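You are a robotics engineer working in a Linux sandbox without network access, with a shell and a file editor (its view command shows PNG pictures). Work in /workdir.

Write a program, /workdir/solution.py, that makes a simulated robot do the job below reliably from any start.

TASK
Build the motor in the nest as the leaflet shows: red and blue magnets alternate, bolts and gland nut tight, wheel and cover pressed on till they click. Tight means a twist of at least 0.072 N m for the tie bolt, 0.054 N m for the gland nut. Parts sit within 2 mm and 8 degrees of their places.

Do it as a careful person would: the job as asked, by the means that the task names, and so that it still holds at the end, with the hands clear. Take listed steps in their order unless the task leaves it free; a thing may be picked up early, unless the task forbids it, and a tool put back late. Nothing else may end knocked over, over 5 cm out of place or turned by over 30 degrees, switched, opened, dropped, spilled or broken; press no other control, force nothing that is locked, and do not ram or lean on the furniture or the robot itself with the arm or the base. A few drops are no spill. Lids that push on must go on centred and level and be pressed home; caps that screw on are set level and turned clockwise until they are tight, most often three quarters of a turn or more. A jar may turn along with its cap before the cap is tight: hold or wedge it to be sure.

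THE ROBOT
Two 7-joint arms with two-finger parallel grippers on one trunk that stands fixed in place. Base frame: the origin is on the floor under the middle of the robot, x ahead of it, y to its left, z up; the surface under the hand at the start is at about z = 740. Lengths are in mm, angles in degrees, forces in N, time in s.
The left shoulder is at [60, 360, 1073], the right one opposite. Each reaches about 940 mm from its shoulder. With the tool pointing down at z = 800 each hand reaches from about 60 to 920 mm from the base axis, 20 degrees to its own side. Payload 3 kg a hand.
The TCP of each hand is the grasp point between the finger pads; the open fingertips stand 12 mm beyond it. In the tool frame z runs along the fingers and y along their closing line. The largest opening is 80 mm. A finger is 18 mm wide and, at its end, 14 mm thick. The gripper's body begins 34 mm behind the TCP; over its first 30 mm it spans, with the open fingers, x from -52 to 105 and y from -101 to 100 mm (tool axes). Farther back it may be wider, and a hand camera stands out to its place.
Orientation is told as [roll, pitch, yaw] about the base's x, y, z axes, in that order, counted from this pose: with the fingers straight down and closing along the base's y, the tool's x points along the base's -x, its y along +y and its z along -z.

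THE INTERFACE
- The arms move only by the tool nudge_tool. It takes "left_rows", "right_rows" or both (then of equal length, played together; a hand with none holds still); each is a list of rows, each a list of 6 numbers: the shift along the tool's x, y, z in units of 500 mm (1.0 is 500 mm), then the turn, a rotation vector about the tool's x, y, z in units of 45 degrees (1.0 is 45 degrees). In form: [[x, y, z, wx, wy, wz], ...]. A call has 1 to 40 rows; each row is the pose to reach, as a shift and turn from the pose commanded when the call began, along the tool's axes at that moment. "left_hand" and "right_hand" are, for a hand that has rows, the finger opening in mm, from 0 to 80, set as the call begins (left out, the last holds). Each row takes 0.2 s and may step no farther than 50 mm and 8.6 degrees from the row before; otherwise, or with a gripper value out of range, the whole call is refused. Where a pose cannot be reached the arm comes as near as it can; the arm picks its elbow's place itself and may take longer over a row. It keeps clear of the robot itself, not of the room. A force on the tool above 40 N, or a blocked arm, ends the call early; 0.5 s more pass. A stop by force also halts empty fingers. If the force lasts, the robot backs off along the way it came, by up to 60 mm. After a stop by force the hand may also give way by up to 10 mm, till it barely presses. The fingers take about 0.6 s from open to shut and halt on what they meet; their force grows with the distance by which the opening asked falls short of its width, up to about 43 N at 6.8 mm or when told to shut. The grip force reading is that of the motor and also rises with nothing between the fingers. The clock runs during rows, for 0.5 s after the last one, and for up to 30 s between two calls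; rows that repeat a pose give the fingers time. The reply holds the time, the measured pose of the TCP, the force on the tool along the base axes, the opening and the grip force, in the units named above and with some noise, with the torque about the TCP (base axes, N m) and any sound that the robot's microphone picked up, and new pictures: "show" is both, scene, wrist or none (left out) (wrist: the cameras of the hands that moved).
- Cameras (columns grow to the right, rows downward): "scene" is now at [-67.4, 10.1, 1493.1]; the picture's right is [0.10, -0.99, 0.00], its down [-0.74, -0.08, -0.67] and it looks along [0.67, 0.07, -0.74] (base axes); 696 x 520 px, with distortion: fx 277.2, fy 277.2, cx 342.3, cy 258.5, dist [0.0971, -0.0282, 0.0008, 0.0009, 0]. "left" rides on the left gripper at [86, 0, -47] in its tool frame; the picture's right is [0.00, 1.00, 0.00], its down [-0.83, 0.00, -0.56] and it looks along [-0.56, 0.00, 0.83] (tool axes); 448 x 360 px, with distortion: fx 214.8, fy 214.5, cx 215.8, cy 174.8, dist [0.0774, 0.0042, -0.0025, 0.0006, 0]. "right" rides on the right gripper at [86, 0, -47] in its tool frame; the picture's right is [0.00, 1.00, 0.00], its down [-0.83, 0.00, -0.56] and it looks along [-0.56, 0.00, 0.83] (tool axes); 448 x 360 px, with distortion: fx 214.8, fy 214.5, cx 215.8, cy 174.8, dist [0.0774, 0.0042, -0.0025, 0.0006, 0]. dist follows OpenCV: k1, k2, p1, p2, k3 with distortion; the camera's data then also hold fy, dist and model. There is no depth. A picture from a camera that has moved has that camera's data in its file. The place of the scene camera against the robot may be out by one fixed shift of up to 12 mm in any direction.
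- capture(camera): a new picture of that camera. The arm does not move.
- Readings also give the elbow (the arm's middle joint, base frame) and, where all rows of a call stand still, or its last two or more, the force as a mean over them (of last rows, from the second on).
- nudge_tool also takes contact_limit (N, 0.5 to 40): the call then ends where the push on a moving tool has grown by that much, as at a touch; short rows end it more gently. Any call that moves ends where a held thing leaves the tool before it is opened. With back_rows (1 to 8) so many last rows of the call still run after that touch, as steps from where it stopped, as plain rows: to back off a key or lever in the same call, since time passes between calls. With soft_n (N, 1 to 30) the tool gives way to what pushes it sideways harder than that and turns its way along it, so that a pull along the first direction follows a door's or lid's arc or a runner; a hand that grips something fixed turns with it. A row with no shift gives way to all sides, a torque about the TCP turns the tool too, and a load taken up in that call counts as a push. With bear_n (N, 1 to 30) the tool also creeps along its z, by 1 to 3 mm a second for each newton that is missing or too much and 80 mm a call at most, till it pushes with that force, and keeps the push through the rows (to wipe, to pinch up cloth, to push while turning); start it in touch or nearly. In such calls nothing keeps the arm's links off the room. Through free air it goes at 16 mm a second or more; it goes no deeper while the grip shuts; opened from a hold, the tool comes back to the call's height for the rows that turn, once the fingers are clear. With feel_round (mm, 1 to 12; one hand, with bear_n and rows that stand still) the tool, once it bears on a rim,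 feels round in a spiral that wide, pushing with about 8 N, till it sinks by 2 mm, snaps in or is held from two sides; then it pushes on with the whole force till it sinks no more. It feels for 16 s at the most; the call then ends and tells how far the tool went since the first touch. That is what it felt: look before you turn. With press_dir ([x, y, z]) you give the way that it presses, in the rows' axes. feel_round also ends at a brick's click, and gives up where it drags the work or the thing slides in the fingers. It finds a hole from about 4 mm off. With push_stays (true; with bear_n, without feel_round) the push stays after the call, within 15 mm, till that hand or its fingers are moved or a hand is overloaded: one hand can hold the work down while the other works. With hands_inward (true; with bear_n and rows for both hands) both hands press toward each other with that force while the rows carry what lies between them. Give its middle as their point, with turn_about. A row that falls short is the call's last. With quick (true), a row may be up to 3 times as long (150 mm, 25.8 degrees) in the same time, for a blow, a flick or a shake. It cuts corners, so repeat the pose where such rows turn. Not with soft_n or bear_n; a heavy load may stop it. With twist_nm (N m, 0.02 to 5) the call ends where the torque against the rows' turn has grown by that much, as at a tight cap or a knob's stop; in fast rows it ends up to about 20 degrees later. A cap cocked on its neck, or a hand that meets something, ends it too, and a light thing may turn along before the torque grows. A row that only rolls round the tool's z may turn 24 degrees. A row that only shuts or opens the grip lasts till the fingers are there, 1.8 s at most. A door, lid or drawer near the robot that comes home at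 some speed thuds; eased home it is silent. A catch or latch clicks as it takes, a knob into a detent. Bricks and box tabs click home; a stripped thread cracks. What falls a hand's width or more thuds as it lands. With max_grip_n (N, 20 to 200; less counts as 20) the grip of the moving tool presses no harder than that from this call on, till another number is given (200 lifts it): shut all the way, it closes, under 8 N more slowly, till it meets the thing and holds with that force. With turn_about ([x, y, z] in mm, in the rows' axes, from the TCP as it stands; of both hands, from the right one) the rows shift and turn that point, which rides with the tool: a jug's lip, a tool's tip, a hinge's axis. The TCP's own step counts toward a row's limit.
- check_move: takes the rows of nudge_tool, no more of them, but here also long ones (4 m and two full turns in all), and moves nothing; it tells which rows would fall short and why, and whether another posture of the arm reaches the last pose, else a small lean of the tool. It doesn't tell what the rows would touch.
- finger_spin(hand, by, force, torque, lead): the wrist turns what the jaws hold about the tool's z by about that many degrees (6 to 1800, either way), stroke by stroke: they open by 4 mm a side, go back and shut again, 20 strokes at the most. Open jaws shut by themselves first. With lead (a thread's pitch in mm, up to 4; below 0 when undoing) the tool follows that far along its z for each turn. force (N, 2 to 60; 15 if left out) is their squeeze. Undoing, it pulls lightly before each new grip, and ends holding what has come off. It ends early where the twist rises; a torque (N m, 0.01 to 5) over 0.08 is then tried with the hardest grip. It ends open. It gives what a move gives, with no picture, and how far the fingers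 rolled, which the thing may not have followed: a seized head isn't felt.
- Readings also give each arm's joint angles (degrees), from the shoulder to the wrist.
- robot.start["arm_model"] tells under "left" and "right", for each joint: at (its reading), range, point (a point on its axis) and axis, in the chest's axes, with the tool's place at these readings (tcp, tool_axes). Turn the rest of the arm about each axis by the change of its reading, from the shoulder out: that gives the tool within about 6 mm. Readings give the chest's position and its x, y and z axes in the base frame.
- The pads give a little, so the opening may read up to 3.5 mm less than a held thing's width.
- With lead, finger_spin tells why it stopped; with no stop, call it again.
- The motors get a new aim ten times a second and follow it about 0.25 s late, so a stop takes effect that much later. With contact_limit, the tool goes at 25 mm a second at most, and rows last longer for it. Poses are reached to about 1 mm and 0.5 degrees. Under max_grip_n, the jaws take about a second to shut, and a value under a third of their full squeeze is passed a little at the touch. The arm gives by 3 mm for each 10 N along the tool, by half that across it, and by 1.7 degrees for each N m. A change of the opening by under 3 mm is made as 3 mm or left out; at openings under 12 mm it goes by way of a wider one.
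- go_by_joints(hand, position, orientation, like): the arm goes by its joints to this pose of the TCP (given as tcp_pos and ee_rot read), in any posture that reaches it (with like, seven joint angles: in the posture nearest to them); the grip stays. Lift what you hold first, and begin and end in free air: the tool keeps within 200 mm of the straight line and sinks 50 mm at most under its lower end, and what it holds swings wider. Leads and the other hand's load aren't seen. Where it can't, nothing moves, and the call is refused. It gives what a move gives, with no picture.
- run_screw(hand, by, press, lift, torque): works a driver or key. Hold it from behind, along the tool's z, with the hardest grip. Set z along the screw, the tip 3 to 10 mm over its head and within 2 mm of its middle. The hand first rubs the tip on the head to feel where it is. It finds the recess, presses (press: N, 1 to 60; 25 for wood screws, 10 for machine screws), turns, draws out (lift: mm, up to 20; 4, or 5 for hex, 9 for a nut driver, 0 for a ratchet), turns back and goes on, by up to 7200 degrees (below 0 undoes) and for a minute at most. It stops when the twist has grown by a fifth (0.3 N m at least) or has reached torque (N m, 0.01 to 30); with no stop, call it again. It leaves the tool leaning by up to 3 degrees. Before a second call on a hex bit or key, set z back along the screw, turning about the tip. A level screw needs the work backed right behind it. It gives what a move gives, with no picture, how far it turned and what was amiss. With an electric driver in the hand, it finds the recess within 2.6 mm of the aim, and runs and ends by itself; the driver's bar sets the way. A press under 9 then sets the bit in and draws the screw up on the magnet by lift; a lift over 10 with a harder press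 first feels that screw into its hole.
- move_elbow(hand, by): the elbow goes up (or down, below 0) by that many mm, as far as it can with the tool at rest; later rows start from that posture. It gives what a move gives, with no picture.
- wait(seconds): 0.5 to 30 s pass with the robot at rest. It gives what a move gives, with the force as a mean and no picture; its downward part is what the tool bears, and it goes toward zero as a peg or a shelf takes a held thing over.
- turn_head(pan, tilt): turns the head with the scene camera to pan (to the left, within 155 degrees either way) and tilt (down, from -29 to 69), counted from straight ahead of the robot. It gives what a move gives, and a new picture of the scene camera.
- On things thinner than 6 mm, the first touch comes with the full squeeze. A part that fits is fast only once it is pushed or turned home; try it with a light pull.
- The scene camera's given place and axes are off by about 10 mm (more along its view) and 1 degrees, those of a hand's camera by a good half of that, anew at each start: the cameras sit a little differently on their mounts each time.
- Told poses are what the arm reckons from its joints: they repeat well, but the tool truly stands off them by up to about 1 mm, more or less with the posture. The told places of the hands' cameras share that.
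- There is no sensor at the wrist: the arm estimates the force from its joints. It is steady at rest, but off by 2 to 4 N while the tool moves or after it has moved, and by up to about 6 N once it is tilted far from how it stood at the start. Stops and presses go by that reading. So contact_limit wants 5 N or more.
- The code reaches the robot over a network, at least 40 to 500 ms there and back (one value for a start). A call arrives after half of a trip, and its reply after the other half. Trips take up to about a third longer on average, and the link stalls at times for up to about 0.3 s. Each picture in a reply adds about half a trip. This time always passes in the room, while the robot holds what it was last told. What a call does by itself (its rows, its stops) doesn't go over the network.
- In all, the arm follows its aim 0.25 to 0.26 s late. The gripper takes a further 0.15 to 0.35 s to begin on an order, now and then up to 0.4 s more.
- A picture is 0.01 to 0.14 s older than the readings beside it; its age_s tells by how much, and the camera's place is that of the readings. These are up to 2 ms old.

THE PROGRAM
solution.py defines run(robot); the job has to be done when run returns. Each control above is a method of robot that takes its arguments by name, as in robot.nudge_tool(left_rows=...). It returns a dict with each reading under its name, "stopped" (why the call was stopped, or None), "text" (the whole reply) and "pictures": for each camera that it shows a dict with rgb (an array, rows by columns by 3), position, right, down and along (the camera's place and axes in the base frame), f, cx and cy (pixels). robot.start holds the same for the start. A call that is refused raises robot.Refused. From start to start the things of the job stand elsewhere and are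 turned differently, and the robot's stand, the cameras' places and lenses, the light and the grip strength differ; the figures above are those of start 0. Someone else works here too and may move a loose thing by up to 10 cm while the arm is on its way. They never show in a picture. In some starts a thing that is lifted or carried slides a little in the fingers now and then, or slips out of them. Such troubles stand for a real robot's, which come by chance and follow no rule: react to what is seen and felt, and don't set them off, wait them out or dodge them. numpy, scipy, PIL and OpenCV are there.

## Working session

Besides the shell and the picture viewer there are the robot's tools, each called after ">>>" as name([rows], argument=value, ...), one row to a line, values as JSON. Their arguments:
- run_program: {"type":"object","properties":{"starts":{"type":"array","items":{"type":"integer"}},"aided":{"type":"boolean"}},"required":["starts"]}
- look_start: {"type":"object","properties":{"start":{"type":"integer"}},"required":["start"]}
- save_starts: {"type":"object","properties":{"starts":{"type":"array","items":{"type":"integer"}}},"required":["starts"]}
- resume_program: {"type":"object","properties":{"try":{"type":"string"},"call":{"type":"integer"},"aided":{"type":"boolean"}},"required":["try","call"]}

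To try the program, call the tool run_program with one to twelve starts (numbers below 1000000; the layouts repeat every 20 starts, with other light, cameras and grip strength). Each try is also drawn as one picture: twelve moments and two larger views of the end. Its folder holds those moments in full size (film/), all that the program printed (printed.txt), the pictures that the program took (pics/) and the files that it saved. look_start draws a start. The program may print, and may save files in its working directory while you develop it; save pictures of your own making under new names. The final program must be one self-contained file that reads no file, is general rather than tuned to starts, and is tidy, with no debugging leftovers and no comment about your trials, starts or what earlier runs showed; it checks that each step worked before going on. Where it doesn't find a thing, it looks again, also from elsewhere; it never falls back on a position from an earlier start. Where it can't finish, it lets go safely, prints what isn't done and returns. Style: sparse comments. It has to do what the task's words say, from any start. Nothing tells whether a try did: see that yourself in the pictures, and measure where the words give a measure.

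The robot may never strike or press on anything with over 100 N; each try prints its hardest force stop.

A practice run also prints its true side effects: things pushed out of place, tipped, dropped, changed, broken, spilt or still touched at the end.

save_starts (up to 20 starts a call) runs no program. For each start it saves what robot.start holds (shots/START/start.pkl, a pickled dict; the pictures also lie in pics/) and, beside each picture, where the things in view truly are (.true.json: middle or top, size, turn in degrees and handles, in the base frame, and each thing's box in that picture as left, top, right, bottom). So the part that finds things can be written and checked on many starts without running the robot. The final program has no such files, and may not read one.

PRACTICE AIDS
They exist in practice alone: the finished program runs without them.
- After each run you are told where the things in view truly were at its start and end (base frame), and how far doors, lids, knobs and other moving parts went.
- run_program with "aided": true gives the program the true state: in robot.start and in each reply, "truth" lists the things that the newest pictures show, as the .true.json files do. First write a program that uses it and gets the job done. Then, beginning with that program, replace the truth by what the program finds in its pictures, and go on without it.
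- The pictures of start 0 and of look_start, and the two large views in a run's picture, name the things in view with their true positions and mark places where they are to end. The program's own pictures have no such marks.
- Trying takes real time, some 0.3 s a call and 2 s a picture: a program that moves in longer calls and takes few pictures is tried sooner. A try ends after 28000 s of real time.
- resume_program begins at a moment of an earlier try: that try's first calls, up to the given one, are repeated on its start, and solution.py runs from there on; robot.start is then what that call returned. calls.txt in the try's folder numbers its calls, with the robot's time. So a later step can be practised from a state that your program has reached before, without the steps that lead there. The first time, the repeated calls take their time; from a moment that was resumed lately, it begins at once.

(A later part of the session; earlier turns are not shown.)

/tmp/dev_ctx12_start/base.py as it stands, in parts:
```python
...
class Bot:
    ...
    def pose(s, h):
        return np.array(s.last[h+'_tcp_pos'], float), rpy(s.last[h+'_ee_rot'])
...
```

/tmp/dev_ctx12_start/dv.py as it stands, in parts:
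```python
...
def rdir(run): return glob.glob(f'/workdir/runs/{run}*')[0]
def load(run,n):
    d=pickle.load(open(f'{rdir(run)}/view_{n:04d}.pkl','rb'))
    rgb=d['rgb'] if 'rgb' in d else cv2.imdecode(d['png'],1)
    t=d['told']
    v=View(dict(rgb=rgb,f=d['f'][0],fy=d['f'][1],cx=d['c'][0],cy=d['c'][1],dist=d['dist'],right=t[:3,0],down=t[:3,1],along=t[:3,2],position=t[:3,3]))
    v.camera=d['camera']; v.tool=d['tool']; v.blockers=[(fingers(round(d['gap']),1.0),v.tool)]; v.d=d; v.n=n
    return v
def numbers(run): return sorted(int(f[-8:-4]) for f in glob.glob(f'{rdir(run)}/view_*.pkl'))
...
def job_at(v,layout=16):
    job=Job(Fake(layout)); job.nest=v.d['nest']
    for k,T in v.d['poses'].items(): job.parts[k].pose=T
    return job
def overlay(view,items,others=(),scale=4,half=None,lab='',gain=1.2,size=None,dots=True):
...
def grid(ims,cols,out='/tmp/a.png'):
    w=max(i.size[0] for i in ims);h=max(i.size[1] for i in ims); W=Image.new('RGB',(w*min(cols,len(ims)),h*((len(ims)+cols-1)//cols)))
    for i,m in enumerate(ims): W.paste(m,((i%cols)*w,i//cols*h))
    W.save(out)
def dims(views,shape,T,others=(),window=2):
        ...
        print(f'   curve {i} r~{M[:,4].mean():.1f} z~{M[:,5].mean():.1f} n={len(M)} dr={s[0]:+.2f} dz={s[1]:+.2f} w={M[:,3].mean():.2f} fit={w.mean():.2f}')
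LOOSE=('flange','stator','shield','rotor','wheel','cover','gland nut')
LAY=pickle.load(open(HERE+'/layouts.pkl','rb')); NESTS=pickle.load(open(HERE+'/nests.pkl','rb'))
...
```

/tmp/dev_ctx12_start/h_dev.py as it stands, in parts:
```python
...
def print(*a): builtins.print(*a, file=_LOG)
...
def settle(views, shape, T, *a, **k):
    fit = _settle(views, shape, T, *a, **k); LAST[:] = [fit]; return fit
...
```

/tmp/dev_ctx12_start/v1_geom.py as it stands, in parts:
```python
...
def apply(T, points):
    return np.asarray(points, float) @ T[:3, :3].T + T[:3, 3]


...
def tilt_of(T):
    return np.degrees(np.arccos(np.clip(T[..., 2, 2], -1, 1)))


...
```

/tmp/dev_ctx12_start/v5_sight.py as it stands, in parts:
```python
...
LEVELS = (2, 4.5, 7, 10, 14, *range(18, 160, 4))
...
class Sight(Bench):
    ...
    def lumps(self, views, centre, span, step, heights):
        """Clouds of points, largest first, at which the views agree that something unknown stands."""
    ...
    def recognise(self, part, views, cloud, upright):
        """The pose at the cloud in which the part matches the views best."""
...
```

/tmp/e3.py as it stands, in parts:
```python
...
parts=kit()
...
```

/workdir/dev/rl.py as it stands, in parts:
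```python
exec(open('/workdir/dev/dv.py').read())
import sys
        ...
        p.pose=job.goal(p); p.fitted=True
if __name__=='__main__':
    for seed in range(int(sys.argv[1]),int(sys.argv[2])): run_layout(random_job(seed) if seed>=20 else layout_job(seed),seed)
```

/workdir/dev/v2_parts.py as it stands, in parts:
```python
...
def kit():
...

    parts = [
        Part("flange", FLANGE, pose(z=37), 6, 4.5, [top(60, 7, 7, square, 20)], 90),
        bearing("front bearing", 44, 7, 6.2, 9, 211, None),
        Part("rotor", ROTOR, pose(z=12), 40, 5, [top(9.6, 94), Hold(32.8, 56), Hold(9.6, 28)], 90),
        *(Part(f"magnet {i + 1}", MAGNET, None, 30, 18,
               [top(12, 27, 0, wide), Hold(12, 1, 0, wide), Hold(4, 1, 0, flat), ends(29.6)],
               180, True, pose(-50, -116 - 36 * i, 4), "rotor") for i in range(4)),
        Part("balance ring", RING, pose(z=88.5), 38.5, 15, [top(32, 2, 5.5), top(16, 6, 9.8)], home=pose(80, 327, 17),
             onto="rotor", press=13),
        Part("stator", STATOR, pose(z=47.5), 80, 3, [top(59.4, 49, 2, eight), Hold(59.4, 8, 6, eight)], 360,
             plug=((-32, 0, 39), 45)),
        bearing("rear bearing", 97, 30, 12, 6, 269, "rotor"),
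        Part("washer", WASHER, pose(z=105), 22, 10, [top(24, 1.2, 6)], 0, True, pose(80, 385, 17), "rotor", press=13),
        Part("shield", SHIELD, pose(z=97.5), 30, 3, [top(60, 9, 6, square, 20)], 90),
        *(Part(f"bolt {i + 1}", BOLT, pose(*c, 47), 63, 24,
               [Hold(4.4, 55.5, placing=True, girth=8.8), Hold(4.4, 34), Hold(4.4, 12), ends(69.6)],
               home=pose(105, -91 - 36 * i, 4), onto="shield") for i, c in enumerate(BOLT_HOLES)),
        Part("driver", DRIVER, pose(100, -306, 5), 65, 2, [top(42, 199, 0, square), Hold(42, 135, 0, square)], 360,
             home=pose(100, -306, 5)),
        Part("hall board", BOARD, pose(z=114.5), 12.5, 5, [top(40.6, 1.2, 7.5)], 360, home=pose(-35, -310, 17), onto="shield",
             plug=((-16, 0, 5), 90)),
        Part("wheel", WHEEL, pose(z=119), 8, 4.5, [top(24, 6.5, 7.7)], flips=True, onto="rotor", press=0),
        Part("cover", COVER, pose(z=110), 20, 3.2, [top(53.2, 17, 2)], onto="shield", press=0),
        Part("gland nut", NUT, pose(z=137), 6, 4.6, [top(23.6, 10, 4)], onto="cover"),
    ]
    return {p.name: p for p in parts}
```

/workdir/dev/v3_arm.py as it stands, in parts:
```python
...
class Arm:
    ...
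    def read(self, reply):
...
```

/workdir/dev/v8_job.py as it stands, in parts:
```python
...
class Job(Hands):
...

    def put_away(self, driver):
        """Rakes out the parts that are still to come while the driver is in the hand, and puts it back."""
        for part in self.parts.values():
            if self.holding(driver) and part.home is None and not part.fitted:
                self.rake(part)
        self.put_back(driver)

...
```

```bash
cd /workdir/dev; cat > rc.py <<'E'
# offline replay of the any-pose recognitions of earlier runs:  rc.py REGEX(part) [k/n]
exec(open('/workdir/dev/dv.py').read())
import re,sys
TN={"flange": "flange", "rotor": "rotor", "stator": "stator", "shield": "shield", "wheel": "wheel", "cover": "cover", "gland nut": "nut", "hall board": "board", "balance ring": "ring", "washer": "washer"}
def tn(name): return TN.get(name) or [w for w in ('bearing','magnet','bolt','driver') if w in name][0]
def cases(pattern='.'):
    out=[]
    for f in sorted(glob.glob('/workdir/runs/0[2-9]*/log.txt')):
        run=f.split('/')[3]
        if run<'028': continue
        cur=None
        for l in open(f):
            if l.startswith('=='):
                w=l.split(' t=')[0].split(' ',2); cur='driver' if w[1] in('tighten','put_away') else w[2] if len(w)>2 else None
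            m=re.search(r'the (.*) (slipped out|is not where)',l) or re.match(r'DROPPED (.*) row',l)
            if m: cur=m[1]
            m=re.match(r'\s+recognise v(\d+) (\d+) ([-0-9.]+) \((.*?) y.* t([0-9.]+)\) TRUE\[(.*)\] z.* t(\d+)',l)
            if m and cur and re.search(pattern,cur): out.append(dict(run=run,n=int(m[1]),name=cur,score=float(m[3]),tilt=float(m[5]),centre=np.array([float(x) for x in m[6].split(',')]),true=int(m[7])))
    return out
def setup(c):
    ns=numbers(c['run']); i=ns.index(c['n']); vs=[load(c['run'],n) for n in ns[i:i+3]]
    job=job_at(vs[-1],int(c['run'].split('start')[1])%20); part=job.parts[c['name']]; part.pose=None
    st=sorted(glob.glob(rdir(c['run'])+'/state_*.pkl'))
    job.leaflet=pickle.load(open(st[0],'rb'))['job'].get('leaflet')
    centre=job.nest[:3,3]+c['centre']
    cloud=max(job.lumps(vs,centre,90,2.5,LEVELS),key=lambda near: np.exp(-np.linalg.norm(near-centre,axis=1)/15).sum())
    return job,part,vs,cloud
if __name__=='__main__':
    C=cases(sys.argv[1]); k,n=map(int,(sys.argv[2] if len(sys.argv)>2 else '0/1').split('/'))
    for c in C[k::n]:
        try: job,part,vs,cloud=setup(c)
        except Exception as e: print(c['run'],c['n'],'ERR',repr(e)); continue
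        t=time.time(); f=job.recognise(part,vs,cloud,False); tl=tilt_of(f.pose); d=abs(tl-c['true'])
        if part.flips: d=min(d,abs(180-tl-c['true']))
        off=np.linalg.norm(apply(f.pose,part.shape.middle)-job.nest[:3,3]-c['centre'])
        print(c['run'],c['n'],c['name'],f"was {c['score']:.2f} t{c['tilt']:.0f} | now {f.score:.2f} n{f.count} t{tl:.0f} true t{c['true']} off {off:.1f} {time.time()-t:.1f}s",'BAD' if d>6 or off>4 else '',flush=True)
E
export OMP_NUM_THREADS=1; P='flange|ring$|stator|shield|board|cover|nut'; (timeout 550 python3 rc.py "$P" 0/2 > /tmp/o1.txt 2>&1 &  timeout 550 python3 rc.py "$P" 1/2 > /tmp/o2.txt 2>&1; wait); sort -k3,3 /tmp/o1.txt /tmp/o2.txt | cut -c1-3,10-
```

```text
036329 273 balance ring was 0.58 t180 | now 0.58 n361 t180 true t180 off 0.7 1.4s 
036331 276 balance ring was 0.75 t0 | now 0.75 n555 t0 true t0 off 0.7 1.2s 
036334 271 balance ring was 0.62 t0 | now 0.62 n554 t0 true t0 off 0.5 2.1s 
036336 334 balance ring was 0.67 t0 | now 0.67 n552 t0 true t0 off 0.6 1.3s 
036338 232 balance ring was 0.60 t164 | now 0.60 n363 t164 true t18 off 4.2 1.6s BAD
036338 249 balance ring was 0.81 t0 | now 0.81 n555 t0 true t0 off 0.8 1.1s 
033310 419 cover was 0.68 t0 | now 0.68 n624 t0 true t0 off 0.9 1.3s 
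036328 382 cover was 0.68 t0 | now 0.68 n623 t0 true t0 off 0.5 1.2s 
036329 1086 cover was 0.47 t146 | now 0.47 n494 t146 true t144 off 0.7 1.9s 
036329 1106 cover was 0.46 t146 | now 0.46 n498 t146 true t144 off 0.6 1.9s 
033313 74 flange was 0.83 t0 | now 0.83 n1404 t0 true t0 off 1.4 3.0s 
036323 116 flange was 0.45 t0 | now 0.45 n1403 t0 true t180 off 0.5 5.6s BAD
036323 124 flange was 0.45 t0 | now 0.45 n1404 t0 true t180 off 0.4 5.8s BAD
036323 132 flange was 0.45 t0 | now 0.45 n1403 t0 true t180 off 0.4 5.8s BAD
036323 140 flange was 0.45 t0 | now 0.45 n1402 t0 true t180 off 0.5 5.7s BAD
036323 148 flange was 0.45 t0 | now 0.45 n1404 t0 true t180 off 0.5 5.7s BAD
036323 162 flange was 0.43 t0 | now 0.43 n1390 t0 true t180 off 0.5 5.7s BAD
036323 170 flange was 0.45 t0 | now 0.45 n1391 t0 true t180 off 0.6 5.6s BAD
036323 73 flange was 0.78 t0 | now 0.78 n1404 t0 true t0 off 0.5 2.7s 
036323 87 flange was 0.49 t0 | now 0.49 n1404 t0 true t180 off 0.6 2.8s BAD
036323 95 flange was 0.51 t0 | now 0.51 n1404 t0 true t180 off 0.5 2.8s BAD
036326 75 flange was 0.68 t25 | now 0.68 n1404 t25 true t25 off 1.2 4.9s 
036329 74 flange was 0.83 t0 | now 0.83 n1404 t0 true t0 off 0.3 2.5s 
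036336 78 flange was 0.79 t0 | now 0.79 n1404 t0 true t0 off 0.5 2.8s 
036337 74 flange was 0.69 t0 | now 0.69 n1404 t0 true t0 off 0.5 3.1s 
036338 82 flange was 0.80 t0 | now 0.80 n1404 t0 true t0 off 0.3 2.6s 
036338 109 front bearing was 0.75 t0 | now 0.75 n635 t0 true t0 off 0.6 1.2s 
036339 84 front bearing was 0.80 t0 | now 0.80 n635 t0 true t0 off 0.5 1.1s 
029263 339 gland nut was 0.76 t0 | now 0.71 n363 t0 true t0 off 1.0 1.3s 
029263 355 gland nut was 0.76 t0 | now 0.71 n362 t0 true t0 off 0.6 1.3s 
036334 772 hall board was 0.59 t154 | now 0.59 n172 t155 true t29 off 4.1 3.1s BAD
036334 802 hall board was 0.52 t0 | now 0.52 n561 t0 true t0 off 1.0 1.9s 
036336 586 hall board was 0.67 t157 | now 0.67 n179 t157 true t28 off 4.2 2.9s BAD
036336 632 hall board was 0.56 t0 | now 0.56 n566 t0 true t0 off 0.8 1.9s 
033305 232 rear bearing was 0.69 t0 | now 0.69 n630 t0 true t0 off 1.1 1.4s 
036338 298 rear bearing was 0.61 t88 | now 0.61 n527 t88 true t90 off 0.2 0.8s 
033310 244 shield was 0.47 t1 | now 0.47 n1510 t1 true t10 off 4.5 5.1s BAD
033310 252 shield was 0.48 t1 | now 0.48 n1510 t1 true t10 off 4.5 5.0s BAD
033310 260 shield was 0.73 t10 | now 0.73 n1517 t10 true t10 off 1.3 4.9s 
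033319 222 shield was 0.72 t0 | now 0.72 n1518 t0 true t0 off 0.2 3.5s 
036328 241 shield was 0.83 t0 | now 0.83 n1518 t0 true t0 off 0.3 4.2s 
036334 385 shield was 0.69 t0 | now 0.69 n1518 t0 true t0 off 0.4 4.3s 
036336 449 shield was 0.76 t0 | now 0.76 n1518 t0 true t0 off 0.3 3.4s 
029267 179 stator was 0.76 t0 | now 0.76 n855 t0 true t0 off 1.2 2.5s 
033304 209 stator was 0.60 t0 | now 0.60 n863 t0 true t0 off 3.8 2.8s 
036329 445 stator was 0.68 t0 | now 0.68 n863 t0 true t0 off 3.8 2.2s 
036329 455 stator was 0.64 t0 | now 0.64 n871 t0 true t0 off 3.6 2.0s 
036331 308 stator was 0.76 t0 | now 0.76 n873 t0 true t0 off 1.8 2.3s 
036336 370 stator was 0.76 t0 | now 0.76 n882 t0 true t0 off 4.4 2.3s BAD
036336 384 stator was 0.76 t0 | now 0.76 n882 t0 true t0 off 3.9 2.3s 
```

```bash
cd /workdir/dev; cat > /tmp/a1.py <<'E'
__name__='x'; exec(open('/workdir/dev/rc.py').read())
C={(c['run'][-3:],c['n']):c for c in cases('flange|ring$|board|cover')}
ims=[]
for key in (('323',87),('329',273),('329',1086),('336',586)):
    c=C[key]; job,part,vs,cloud=setup(c); f=job.recognise(part,vs,cloud,False)
    T=f.pose@part.flip if key[0]=='323' else f.pose
    if key[0]=='323':
        g=settle(vs,part.shape,T,(2,2,.2,.6,.6,5)); print(g.score,g.count); T=g.pose; dims(vs,part.shape,T)
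    ims+=[overlay(v,[(part.shape,T)],size=380,dots=i==0,gain=1.5 if part.name!='cover' else 3) for i,v in enumerate(vs)]
grid(ims,3)
E
python3 /tmp/a1.py
```

```text
0.7721962706233491 214
   curve 1 r~7.1 z~6.0 n=54 dr=+0.26 dz=+0.48 w=0.76 fit=0.35
   curve 7 r~33.7 z~10.0 n=136 dr=-1.25 dz=-0.50 w=0.64 fit=0.59
   curve 8 r~40.4 z~6.7 n=24 dr=-0.63 dz=+0.00 w=0.97 fit=0.50
```

View /tmp/a.png

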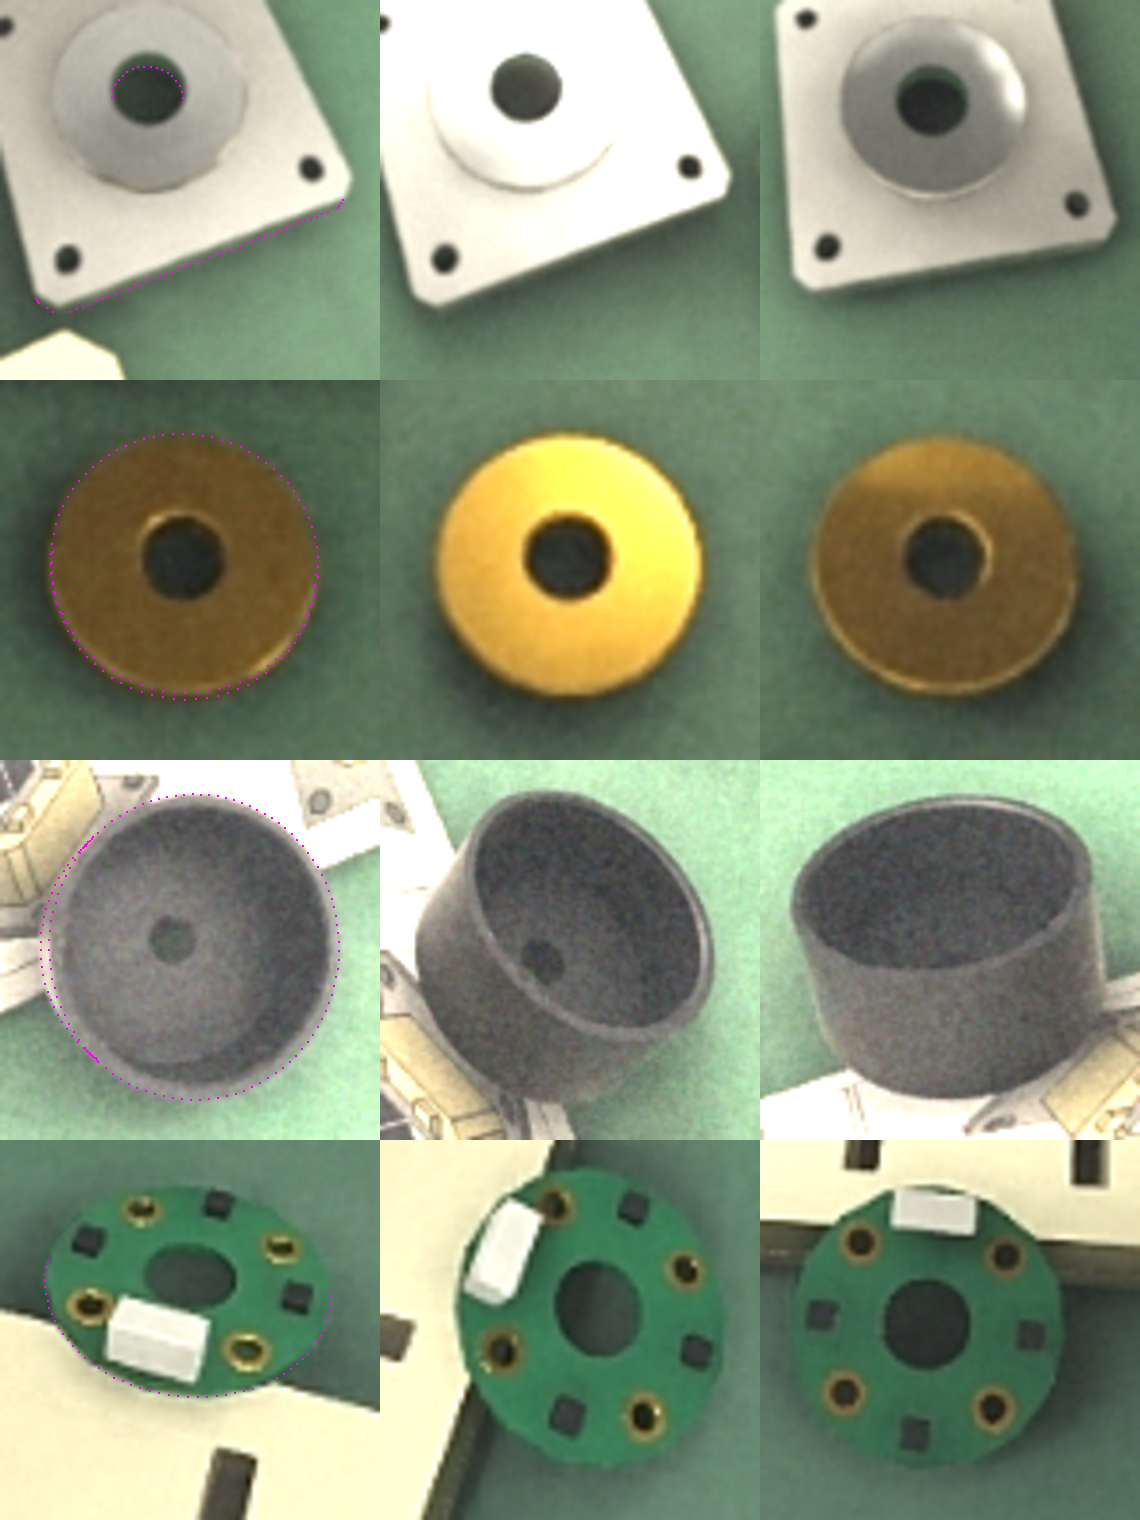

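```bash
cd /workdir/runs; grep -H -c HANDED 03[3-6]*/log.txt 02[89]*/log.txt | grep -v ":0"; for s in 329 334; do echo "#### $s"; grep -B6 -A16 "HANDED" 036_start$s/log.txt | cut -c1-230 | grep -v "^##" | head -75; done
```

```text
033_start312/log.txt:2
036_start326/log.txt:1
036_start329/log.txt:23
036_start331/log.txt:3
036_start334/log.txt:7
036_start336/log.txt:2
036_start338/log.txt:2
036_start339/log.txt:12
028_start240/log.txt:1
028_start242/log.txt:2
028_start243/log.txt:4
028_start244/log.txt:2
028_start245/log.txt:2
028_start246/log.txt:5
028_start247/log.txt:8
028_start248/log.txt:3
028_start251/log.txt:11
029_start260/log.txt:14
#### 329
   confirm v236 True 0.59 [-0.45  0.03 -0.02 -0.03 -0.01 -0.22] (14.3,-119.6,2.1 y-44.8 t89.9) TRUE[5, -130, 2] z0..4 y-141 t90
   confirm v237 True 0.72 [ 0.91  0.22  0.26  0.21 -0.17 -0.05] (15.2,-120.4,2.4 y-44.9 t90.2) TRUE[5, -130, 2] z0..4 y-141 t90
   confirm v237 True 0.57 [-0.27 -0.9   0.48  0.22 -0.1  -0.06] (15.1,-120.5,2.6 y-45.0 t90.1) TRUE[5, -130, 2] z0..4 y-141 t90
   gripped right (0.0,10.2,30.2 y90.0 t89.9) lean 0 cost 32 gap 10.8 j [ 31.  44.  -1. 104.   1.  32. -16.]
   held v242 0.73 [0.17 0.69 0.23 0.35 0.53 0.05] leans 45.0 45.0 (-220.3,-91.1,67.1 y-0.4 t44.5) TRUE[-220, -80, 78] z66..90 y90 t45
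   gripped left (0.0,0.0,27.0 y-90.0 t180.0) lean 45 cost 28 gap 11.5 j [ 143.  -53. -111.  152.   25.  -12. -101.]
   HANDED (-220.5,-91.1,67.0 y-0.6 t44.5)
   in hand v255 0.61 0 [ 0.01  0.12 -0.53 -0.25  0.59  0.02] load (-12.6,-0.6,127.9 y89.2 t0.3) TRUE[-13, -1, 143] z129..158 y179 t1
   lowered to 0.1 (-11.5,0.1,74.4 y89.2 t0.4) force [1.6 0.2 0.5]
   sunk [ 0.2  0.1 15.4]
   redness -0.58
   redness 0.04
   inspect v260 True TRUE[-11, 0, 74] z59..88 y179 t0 | base (0.2,0.1,12.0 y90.6 t0.2)
== square_up rotor t=849
== fit balance ring t=849
   confirm v261 True 0.72 [-0.06  0.06  0.08 -0.02 -0.18 -0.  ] (81.0,327.1,17.1 y-0.0 t0.2) TRUE[80, 327, 21] z17..25 y-90 t0
   confirm v262 True 0.6 [ 0.14 -0.15  0.12 -0.07 -0.31 -0.01] (81.1,326.9,17.2 y-0.0 t0.5) TRUE[80, 327, 21] z17..25 y-90 t0
   confirm v262 True 0.67 [ 0.   -0.02  0.14 -0.15 -0.54 -0.02] (81.0,327.0,17.2 y-0.0 t0.7) TRUE[80, 327, 21] z17..25 y-90 t0
   gripped left (-0.1,-0.0,7.2 y-0.0 t179.9) lean 1 cost 2 gap 31.0 j [-10.  43.   4. 104.  -5.  32.  -3.]
DROPPED balance ring row 6 of 20 at (49.5,201.2,63.9 y-11.1 t0.7)
   recognise v273 946 0.58 (29.0,246.8,7.7 y179.9 t179.7) TRUE[28, 247, 4] z0..8 y-72 t180
   FOUND balance ring (29.0,246.8,7.7 y179.9 t179.7) TRUE[28, 247, 4] z0..8 y-72 t180
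   confirm v276 True 0.81 [-0.11  0.18 -0.12  0.02  0.03  0.  ] (28.9,247.0,7.5 y179.9 t179.7) TRUE[28, 247, 4] z0..8 y-72 t180
   confirm v277 True 0.75 [-0.62  0.08  0.06 -0.35 -0.48 -0.06] (29.2,247.1,7.6 y179.9 t179.5) TRUE[28, 247, 4] z0..8 y-72 t180
   confirm v277 True 0.75 [ 0.06  0.16  0.29 -0.35 -0.59 -0.08] (28.9,247.2,7.8 y179.9 t179.4) TRUE[28, 247, 4] z0..8 y-72 t180
   gripped left (0.0,0.0,-5.1 y-160.0 t0.1) lean 1 cost 6 gap 30.7 j [  1.  38.   0. 117.  -0.  25. -19.]
   HANDED False
   [282 ] row 3 (left): touch
   ASIDE (-9.9,219.7,7.6 y169.9 t179.9)
   confirm v285 True 0.8 [-0.25 -0.21 -0.16  0.02  0.    0.  ] (-10.2,219.8,7.6 y169.9 t179.9) TRUE[-11, 220, 4] z0..8 y-81 t180
   confirm v286 True 0.72 [ 0.15  0.08  0.09 -0.18 -0.41 -0.  ] (-10.0,219.9,7.7 y169.9 t179.5) TRUE[-11, 220, 4] z0..8 y-81 t180
   confirm v286 True 0.72 [ 0.03  0.08  0.15 -0.19 -0.62 -0.  ] (-10.2,219.9,7.8 y169.9 t179.3) TRUE[-11, 220, 4] z0..8 y-81 t180
   gripped left (-0.4,-0.1,-4.8 y-170.0 t0.0) lean 1 cost 5 gap 31.2 j [  3.  34.   1. 125.  -2.  20. -14.]
   HANDED False
   ASIDE (-9.6,219.4,7.6 y159.9 t179.9)
   confirm v294 True 0.82 [ 0.38 -0.13 -0.2   0.   -0.    0.  ] (-9.5,219.9,7.6 y159.9 t180.0) TRUE[-10, 220, 4] z0..8 y-91 t179
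   confirm v295 True 0.72 [-0.01 -0.08  0.09 -0.18 -0.4  -0.  ] (-9.6,219.8,7.7 y159.9 t179.5) TRUE[-10, 220, 4] z0..8 y-91 t179
   confirm v295 True 0.72 [-0.01 -0.02  0.05 -0.18 -0.55  0.  ] (-9.6,219.9,7.7 y159.9 t179.4) TRUE[-10, 220, 4] z0..8 y-91 t179
   gripped left (-0.5,-0.0,-5.0 y180.0 t0.1) lean 1 cost 5 gap 30.5 j [  2.  34.   2. 125.  -3.  20. -14.]
   HANDED False
   [300 ] row 3 (left): the force on the tool passed its limit at 40 N (the readings are from after the stop)
   ASIDE (-10.0,219.9,7.8 y150.1 t179.8)
   confirm v303 True 0.79 [ 0.15  0.23 -0.19  0.01 -0.03  0.  ] (-9.8,220.2,7.6 y149.9 t179.9) TRUE[-10, 220, 4] z0..8 y-102 t180
   confirm v304 True 0.69 [ 0.15  0.11  0.12 -0.2  -0.43 -0.01] (-9.6,220.4,7.7 y149.9 t179.6) TRUE[-10, 220, 4] z0..8 y-102 t180
   confirm v304 True 0.71 [ 0.05  0.09  0.17 -0.23 -0.69 -0.02] (-9.8,220.3,7.8 y149.9 t179.3) TRUE[-10, 220, 4] z0..8 y-102 t180
   gripped left (-0.2,0.0,-4.8 y170.0 t0.0) lean 1 cost 5 gap 30.7 j [  1.  34.   2. 125.  -4.  21. -13.]
   HANDED False
   [309 ] row 3 (left): touch
   ASIDE (-10.3,220.5,7.5 y140.0 t179.8)
   confirm v312 True 0.81 [-0.39  0.57 -0.19  0.05  0.02  0.  ] (-10.3,220.6,7.6 y139.9 t179.9) TRUE[-11, 220, 4] z0..8 y-112 t180
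   confirm v313 True 0.74 [ 0.23 -0.22  0.18 -0.15 -0.32 -0.01] (-10.1,220.4,7.8 y139.9 t179.7) TRUE[-11, 220, 4] z0..8 y-112 t180
   confirm v313 True 0.72 [ 0.04 -0.    0.27  0.01 -0.4  -0.  ] (-10.3,220.6,7.9 y139.9 t179.6) TRUE[-11, 220, 4] z0..8 y-112 t180
   gripped left (-0.8,0.3,-4.6 y160.0 t0.0) lean 0 cost 5 gap 31.2 j [  1.  34.   3. 125.  -5.  21. -12.]
   HANDED False
   [318 ] row 3 (left): touch
   ASIDE (-9.4,219.8,7.7 y129.9 t179.7)
   confirm v321 True 0.81 [-0.33  0.23 -0.2  -0.02 -0.02  0.  ] (-9.2,220.2,7.6 y129.9 t180.0) TRUE[-10, 220, 4] z0..8 y-122 t180
   confirm v322 True 0.75 [-0.14  0.57  0.06 -0.14 -0.42  0.  ] (-9.4,219.8,7.7 y129.9 t179.5) TRUE[-10, 220, 4] z0..8 y-122 t180
   confirm v322 True 0.7 [-0.21 -0.26  0.08 -0.06 -0.52  0.01] (-9.5,220.0,7.7 y129.9 t179.5) TRUE[-10, 220, 4] z0..8 y-122 t180
   gripped left (0.2,-0.1,-5.1 y150.0 t0.1) lean 1 cost 5 gap 30.5 j [  0.  34.   3. 124.  -6.  21. -12.]
   HANDED False
   [327 ] row 3 (left): touch
   ASIDE (-9.4,220.1,7.2 y120.0 t179.7)
no hand can get at the balance ring
   confirm v330 True 0.81 [ 0.37  0.42 -0.19  0.01  0.02  0.  ] (-9.6,220.4,7.6 y119.9 t179.9) TRUE[-10, 220, 4] z0..8 y-132 t180
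   confirm v331 True 0.73 [-0.03 -0.08  0.07 -0.13 -0.41  0.01] (-9.6,220.4,7.7 y119.9 t179.5) TRUE[-10, 220, 4] z0..8 y-132 t180
   confirm v331 True 0.74 [-0.02 -0.03  0.03 -0.14 -0.55  0.01] (-9.6,220.4,7.7 y119.9 t179.3) TRUE[-10, 220, 4] z0..8 y-132 t180
   gripped left (0.4,-0.4,-4.8 y140.0 t0.1) lean 1 cost 5 gap 30.7 j [ -0.  34.   4. 125.  -6.  20. -12.]
   HANDED False
   ASIDE (-9.8,220.3,7.5 y110.0 t180.0)
   confirm v339 True 0.79 [-0.44  0.46 -0.17 -0.   -0.01  0.  ] (-9.3,220.5,7.6 y109.9 t179.9) TRUE[-10, 220, 4] z0..8 y-142 t179
   confirm v340 True 0.69 [ 0.05  0.15  0.1  -0.16 -0.47 -0.  ] (-9.3,220.6,7.7 y109.9 t179.6) TRUE[-10, 220, 4] z0..8 y-142 t179
   confirm v340 True 0.71 [-0.03  0.06  0.09 -0.29 -0.67 -0.01] (-9.4,220.6,7.7 y109.9 t179.4) TRUE[-10, 220, 4] z0..8 y-142 t179
   gripped left (-0.1,0.1,-4.8 y130.0 t0.1) lean 1 cost 5 gap 31.2 j [ -1.  34.   4. 124.  -6.  21. -11.]
   HANDED False
#### 334
   confirm v152 True 0.41 [-0.03  0.45 -0.19 -0.17 -0.43  0.36] (-89.7,204.7,16.1 y39.0 t89.8) TRUE[-36, 184, 17] z-6..39 y-111 t90
   confirm v153 True 0.54 [-0.26  0.38  0.06  0.09  0.24 -0.65] (-88.7,204.7,16.4 y38.4 t90.0) TRUE[-36, 184, 17] z-6..39 y-111 t90
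   confirm v153 True 0.46 [-0.18  0.8  -0.08 -0.09 -0.24 -0.13] (-89.8,204.7,15.8 y38.9 t89.5) TRUE[-36, 184, 17] z-6..39 y-111 t90
   gripped left (0.1,-0.3,27.7 y-60.0 t89.9) lean 1 cost 8 gap 9.0 j [ 41.  33. -18. 129.  30.  21. -24.]
   held v158 0.68 [ 0.46  0.95 -1.08 -0.02  0.08  3.07] leans 45.0 47.0 (-217.8,21.4,55.5 y-45.6 t46.9) TRUE[-222, -21, 95] z39..151 y145 t47
   gripped right (0.1,-0.3,94.2 y105.0 t179.9) lean 47 cost 11 gap 9.2 j [ 134.  -58.  -98.  153.   56.  -17. -100.]
   HANDED (-218.2,21.5,55.5 y-45.3 t46.9)
   [171 ] heard: thud | row 12 (right): the held thing left the tool
the rotor slipped out of the right hand
   recognise v177 1348 0.6 (-166.1,-241.0,0.2 y80.3 t0.1) TRUE[-166, -241, 57] z0..115 y80 t0
   FOUND rotor (-166.1,-241.0,0.2 y80.3 t0.1) TRUE[-166, -241, 57] z0..115 y80 t0
   confirm v180 True 0.63 [-0.03  0.65 -0.25  0.09  0.06  2.4 ] (-166.2,-240.2,-0.0 y79.9 t0.2) TRUE[-166, -241, 57] z0..115 y80 t0
   confirm v181 True 0.67 [ 0.86  0.25 -0.36 -0.37 -0.1   0.07] (-165.3,-241.3,-0.4 y79.9 t0.2) TRUE[-166, -241, 57] z0..115 y80 t0
   confirm v181 True 0.59 [ 0.3   0.19  0.35 -0.37 -0.16  0.23] (-165.8,-241.4,0.3 y80.1 t0.2) TRUE[-166, -241, 57] z0..115 y80 t0
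   gripped right (-0.2,0.3,94.3 y-60.0 t179.8) lean 0 cost 2 gap 9.4 j [ 17.   7.  -0. 154.  -1.  20.  -3.]
   in hand v185 0.57 0 [-0.1  -0.17 -0.09 -0.15  0.15 -0.  ] load (0.1,0.5,60.3 y90.0 t0.2) TRUE[0, 0, 118] z60..175 y90 t0
   lowered to 0.3 (0.2,-0.7,12.3 y90.0 t0.3) force [ 0.4 -1.1  0.3]
   sunk [ 0.2 -0.2  0.3]
   inspect v190 True 0.58 [ 0.25 -0.65  0.27  0.06  0.3   0.13] | rival 0.58 (-0.0,-0.7,12.5 y90.1 t0.3) TRUE[0, -1, 69] z12..127 y90 t0 | base None
== fit magnet 1 t=673
   confirm v191 True 0.61 [-0.03  0.13  0.01  0.01  0.03 -0.19] (-50.0,-115.9,4.0 y-0.2 t0.0) TRUE[-50, -116, 19] z4..33 y-90 t0
   redness 1.06
--
   FOUND bolt 3 (86.2,-232.9,4.5 y129.3 t90.0) TRUE[64, -205, 3] z-4..10 y48 t88
   STROKE bolt 3 (86.2,-232.9,4.5 y129.3 t90.0) None 57
   confirm v586 True 0.65 [-0.08  0.06 -0.02  0.01  0.01  0.23] (86.3,-232.8,4.5 y-50.5 t90.0) TRUE[64, -205, 3] z-4..10 y48 t88
   confirm v587 True 0.65 [ 0.44  0.42 -0.02  0.02  0.02 -0.03] (85.7,-231.4,4.4 y-50.5 t90.0) TRUE[64, -205, 3] z-4..10 y48 t88
   confirm v587 True 0.55 [ 0.3   0.27 -0.2   0.03  0.03 -0.25] (86.4,-232.6,4.2 y-50.7 t90.0) TRUE[64, -205, 3] z-4..10 y48 t88
   gripped right (10.6,0.0,55.2 y-0.0 t89.9) lean 0 cost 31 gap 2.5 j [ 17.  43.  -2. 106.   3.  31.  64.]
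   HANDED False
   ASIDE (-119.8,-197.4,1.4 y-30.5 t88.1)
   confirm v595 True 0.69 [ 0.01 -0.62 -0.07 -0.02 -0.03  0.52] (-119.6,-197.0,2.1 y-29.5 t88.1) TRUE[-150, -180, 3] z-4..10 y68 t88
   confirm v596 True 0.72 [-0.23  0.08  0.08  0.04  0.07 -0.14] (-118.8,-197.0,2.2 y-29.6 t88.0) TRUE[-150, -180, 3] z-4..10 y68 t88
   confirm v596 True 0.53 [ 0.08 -0.2   0.84 -0.17 -0.3  -0.27] (-118.6,-197.3,3.2 y-29.8 t88.5) TRUE[-150, -180, 3] z-4..10 y68 t88
   gripped right (10.1,-0.0,12.0 y180.0 t89.9) lean 2 cost 32 gap 2.5 j [-15.  32.  29. 138. -44.  20. -98.]
   held v601 0.57 [-0.64  0.82  0.78  0.27  0.55 -0.  ] leans 45.0 45.0 (-219.1,0.2,59.5 y-89.8 t44.7) TRUE[-220, 26, 85] z56..114 y61 t45
   gripped left (-0.2,-0.1,54.8 y30.0 t179.7) lean 45 cost 27 gap 3.2 j [  90.   21.  -52.  146.  108.   49. -114.]
   HANDED (-219.3,0.1,59.7 y-90.0 t44.9)
   [612 ] row 21 (left): the held thing left the tool
the bolt 3 slipped out of the left hand
   recognise v620 236 0.54 (-220.5,26.2,4.3 y152.6 t89.6) TRUE[-249, 41, 3] z-4..10 y63 t88
   FOUND bolt 3 (-220.5,26.2,4.3 y152.6 t89.6) TRUE[-249, 41, 3] z-4..10 y63 t88
   confirm v625 True 0.6 [ 0.36 -0.62 -0.08 -0.01 -0.02 -0.9 ] (-217.4,24.1,4.2 y-28.3 t89.7) TRUE[-249, 41, 3] z-4..10 y63 t88
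   confirm v626 True 0.67 [ 0.19 -0.22 -0.05 -0.02 -0.04  0.24] (-217.1,24.0,4.2 y-28.1 t89.7) TRUE[-249, 41, 3] z-4..10 y63 t88
   confirm v627 True 0.73 [ 0.73  0.09 -0.17 -0.05 -0.1   0.62] (-213.2,23.4,4.1 y-27.5 t89.8) TRUE[-249, 41, 3] z-4..10 y63 t88
   confirm v627 True 0.57 [ 0.34 -0.11 -0.02 -0.14 -0.27  0.58] (-216.6,25.2,4.3 y-27.5 t90.0) TRUE[-249, 41, 3] z-4..10 y63 t88
   gripped right (8.8,-0.0,12.1 y180.0 t90.1) lean 0 cost 27 gap 2.8 j [ 14.  36.  30. 129. -45.  24. -71.]
   held v632 0.61 [-3.65 -1.48 -0.28 -1.23  0.82  0.  ] leans 45.0 45.0 (-221.1,0.4,57.5 y-90.4 t44.3) TRUE[-220, 25, 84] z56..112 y12 t46
   gripped left (0.2,0.1,55.6 y30.0 t179.9) lean 44 cost 27 gap 3.5 j [  94.   23.  -56.  146.  106.   52. -112.]
   HANDED (-221.2,0.4,57.4 y-90.4 t44.4)
   in hand v644 0.52 0 [ 0.    0.03  0.21 -0.94 -0.24 -0.  ] load (-22.1,-24.1,120.4 y15.9 t0.3) TRUE[-22, -23, 156] z121..192 y121 t2
   [646 ] row 1 (left): touch
   lowered to 41.8 (-22.5,-24.2,108.9 y15.9 t0.2) force [-2.3 -2.5  1. ]
   [649 ] the left tool went since the first touch: [-2.4, 2.5, -5.5]
   lowered to 0.6 (-24.4,-21.4,67.7 y15.8 t0.2) force [-0.4 -5.4  0.7]
   sunk [-2.   2.6 20.6]
   inspect v655 True 0.57 [-0.74  0.28  0.42 -0.34  0.6   0.01] | rival 0.57 (-23.4,-24.0,48.6 y16.0 t1.1) TRUE[-23, -23, 82] z47..117 y119 t0 | base (0.3,1.2,97.5 y0.2 t0.3)
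== fit bolt 4 t=2201
   confirm v658 True 0.39 [ 0.22 -0.01  0.02  0.05  0.06 -0.  ] (104.2,-200.0,4.0 y-0.0 t0.1) TRUE[104, -200, 39] z4..74 y-84 t3
   confirm v659 True 0.52 [-0.41  0.49 -0.13 -0.08 -0.07  0.  ] (102.8,-200.5,3.9 y0.0 t0.0) TRUE[104, -200, 39] z4..74 y-84 t3
   confirm v659 True 0.44 [ 0.03  0.02 -0.34 -0.19 -0.15  0.  ] (103.3,-201.1,3.7 y0.0 t0.2) TRUE[104, -200, 39] z4..74 y-84 t3
   gripped right (-0.1,0.1,55.5 y-45.0 t179.9) lean 0 cost 6 gap 3.5 j [18. 44. -5. 95.  6. 41. 55.]
   [664 ] heard: thud
DROPPED bolt 4 row 6 of 19 at (82.4,-154.7,65.9 y-0.0 t0.2)
   confirm v668 False 0.25 [-0.27 -0.51  0.12 -0.17 -0.1   0.  ] (104.8,-198.6,4.1 y0.0 t0.2) 
--
   recognise v695 194 0.66 (72.8,-161.5,4.1 y125.0 t89.5) TRUE[52, -132, 3] z-4..10 y-137 t88
   FOUND bolt 4 (72.8,-161.5,4.1 y125.0 t89.5) TRUE[52, -132, 3] z-4..10 y-137 t88
   confirm v700 True 0.69 [-0.13 -0.05 -0.04 -0.02 -0.01 -0.24] (72.5,-161.7,4.1 y-55.3 t89.5) TRUE[52, -132, 3] z-4..10 y-137 t88
   confirm v701 True 0.6 [ 0.09  0.   -0.06  0.01  0.01 -0.13] (70.6,-158.7,4.0 y-55.4 t89.5) TRUE[52, -132, 3] z-4..10 y-137 t88
   confirm v701 True 0.67 [ 0.14 -0.77 -0.38  0.01  0.01  0.24] (72.8,-161.3,3.7 y-55.0 t89.5) TRUE[52, -132, 3] z-4..10 y-137 t88
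   gripped right (10.0,0.0,56.5 y180.0 t95.2) lean 5 cost 36 gap 2.5 j [ 19.  45.   4. 102. -14.  33. -92.]
   HANDED False
   [706 ] row 3 (right): touch
   ASIDE (-132.4,-210.4,2.2 y-59.5 t87.9)
```

```bash
cd /workdir/runs; for s in 329 339 336; do echo "#### $s"; grep -B3 -A14 "HANDED (" 036_start$s/log.txt | cut -c1-200 | grep -v -E "^##|confirm|redness" | awk '/^== /{skip=1} /^--/{skip=0} !skip' | head -70; done
```

```text
#### 329
   gripped right (0.0,10.2,30.2 y90.0 t89.9) lean 0 cost 32 gap 10.8 j [ 31.  44.  -1. 104.   1.  32. -16.]
   held v242 0.73 [0.17 0.69 0.23 0.35 0.53 0.05] leans 45.0 45.0 (-220.3,-91.1,67.1 y-0.4 t44.5) TRUE[-220, -80, 78] z66..90 y90 t45
   gripped left (0.0,0.0,27.0 y-90.0 t180.0) lean 45 cost 28 gap 11.5 j [ 143.  -53. -111.  152.   25.  -12. -101.]
   HANDED (-220.5,-91.1,67.0 y-0.6 t44.5)
   in hand v255 0.61 0 [ 0.01  0.12 -0.53 -0.25  0.59  0.02] load (-12.6,-0.6,127.9 y89.2 t0.3) TRUE[-13, -1, 143] z129..158 y179 t1
   lowered to 0.1 (-11.5,0.1,74.4 y89.2 t0.4) force [1.6 0.2 0.5]
   sunk [ 0.2  0.1 15.4]
   inspect v260 True TRUE[-11, 0, 74] z59..88 y179 t0 | base (0.2,0.1,12.0 y90.6 t0.2)
--
   gripped left (8.9,0.0,15.9 y180.0 t95.2) lean 5 cost 39 gap 2.6 j [ 15.  58.  25.  83. -38.  45. -95.]
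   held v644 0.59 [ 1.82  0.46 -4.7   0.29 -0.41 -0.  ] leans 45.0 42.0 (-222.2,-90.7,55.4 y71.5 t42.5) TRUE[-224, -118, 81] z50..112 y-58 t40
   gripped right (-0.3,0.1,55.4 y-15.0 t179.8) lean 42 cost 27 gap 3.4 j [  94.   21.  -52.  145.  110.   45. -110.]
   HANDED (-221.9,-91.1,55.2 y71.6 t42.3)
   in hand v655 0.5 0 [-0.01  0.12 -0.81 -0.32 -0.39 -0.  ] load (-23.4,-22.2,119.0 y60.0 t0.2) TRUE[-26, -24, 157] z121..192 y-76 t2
   [657 ] row 1 (right): touch
   lowered to 40.0 (-23.1,-23.3,107.3 y60.1 t0.3) force [ 0.2 -2.3  0.1]
   [660 ] the right tool went since the first touch: [-3.6, -3.8, -41.1] | row 4 (right): it sank and bears again, or is held from two sides
   MISSED [-2.9 -3.5 66.9]
   in hand v664 0.48 SLID [ 0.    0.16 -0.22 -0.74 -0.34 -0.  ] load (-23.4,-22.1,117.9 y60.0 t0.7) TRUE[-27, -26, 155] z119..190 y-73 t6
   [666 ] row 2 (right): touch
   [667 ] row 2 (right): touch
   [668 ] row 2 (right): touch
   lowered to 2.8 (-25.1,-23.7,71.6 y59.6 t0.7) force [ 0.4 -2.  -1.1]
   sunk [-1.2 -1.8 19.8]
   inspect v673 True 0.39 [ 0.2  -0.29  0.18 -0.6   0.74 -0.04] | rival 0.45 (-29.1,-28.5,49.7 y59.9 t7.8) TRUE[-30, -29, 79] z44..114 y-54 t1 | base (0.6,0.5,97.5 y89.9 t0.4)
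#### 339
#### 336
   gripped right (0.0,-10.2,30.0 y-90.0 t90.1) lean 1 cost 27 gap 10.8 j [ 22.  20.   0. 160.  16.  -0. -10.]
   held v261 0.72 [-0.06  0.22 -0.19 -0.62 -0.25  0.04] leans 45.0 47.0 (-171.7,126.8,68.5 y-161.6 t46.2) TRUE[-173, 138, 79] z66..91 y115 t48
   gripped left (-0.0,-0.3,27.8 y90.0 t179.7) lean 46 cost 31 gap 11.2 j [  48.   12.  -18.  151.  106.   41. -139.]
   HANDED (-171.8,125.9,68.7 y-161.6 t46.2)
   in hand v272 0.75 0 [ 0.    0.15 -0.5  -0.4   0.03  0.01] load (0.1,12.4,126.5 y-180.0 t0.1) TRUE[0, 14, 143] z128..158 y90 t1
   [274 ] row 1 (left): touch
   lowered to 14.0 (0.4,12.3,87.5 y179.5 t0.1) force [ 1.2 -2.3  0.2]
   [277 ] the left tool went since the first touch: [-1.0, -1.5, -14.0] | row 4 (left): it sank and bears again, or is held from two sides
   sunk [-0.5 -1.1 14. ]
   inspect v281 True TRUE[-1, 12, 74] z59..88 y90 t0 | base (-0.6,0.3,12.0 y0.8 t0.2)
```

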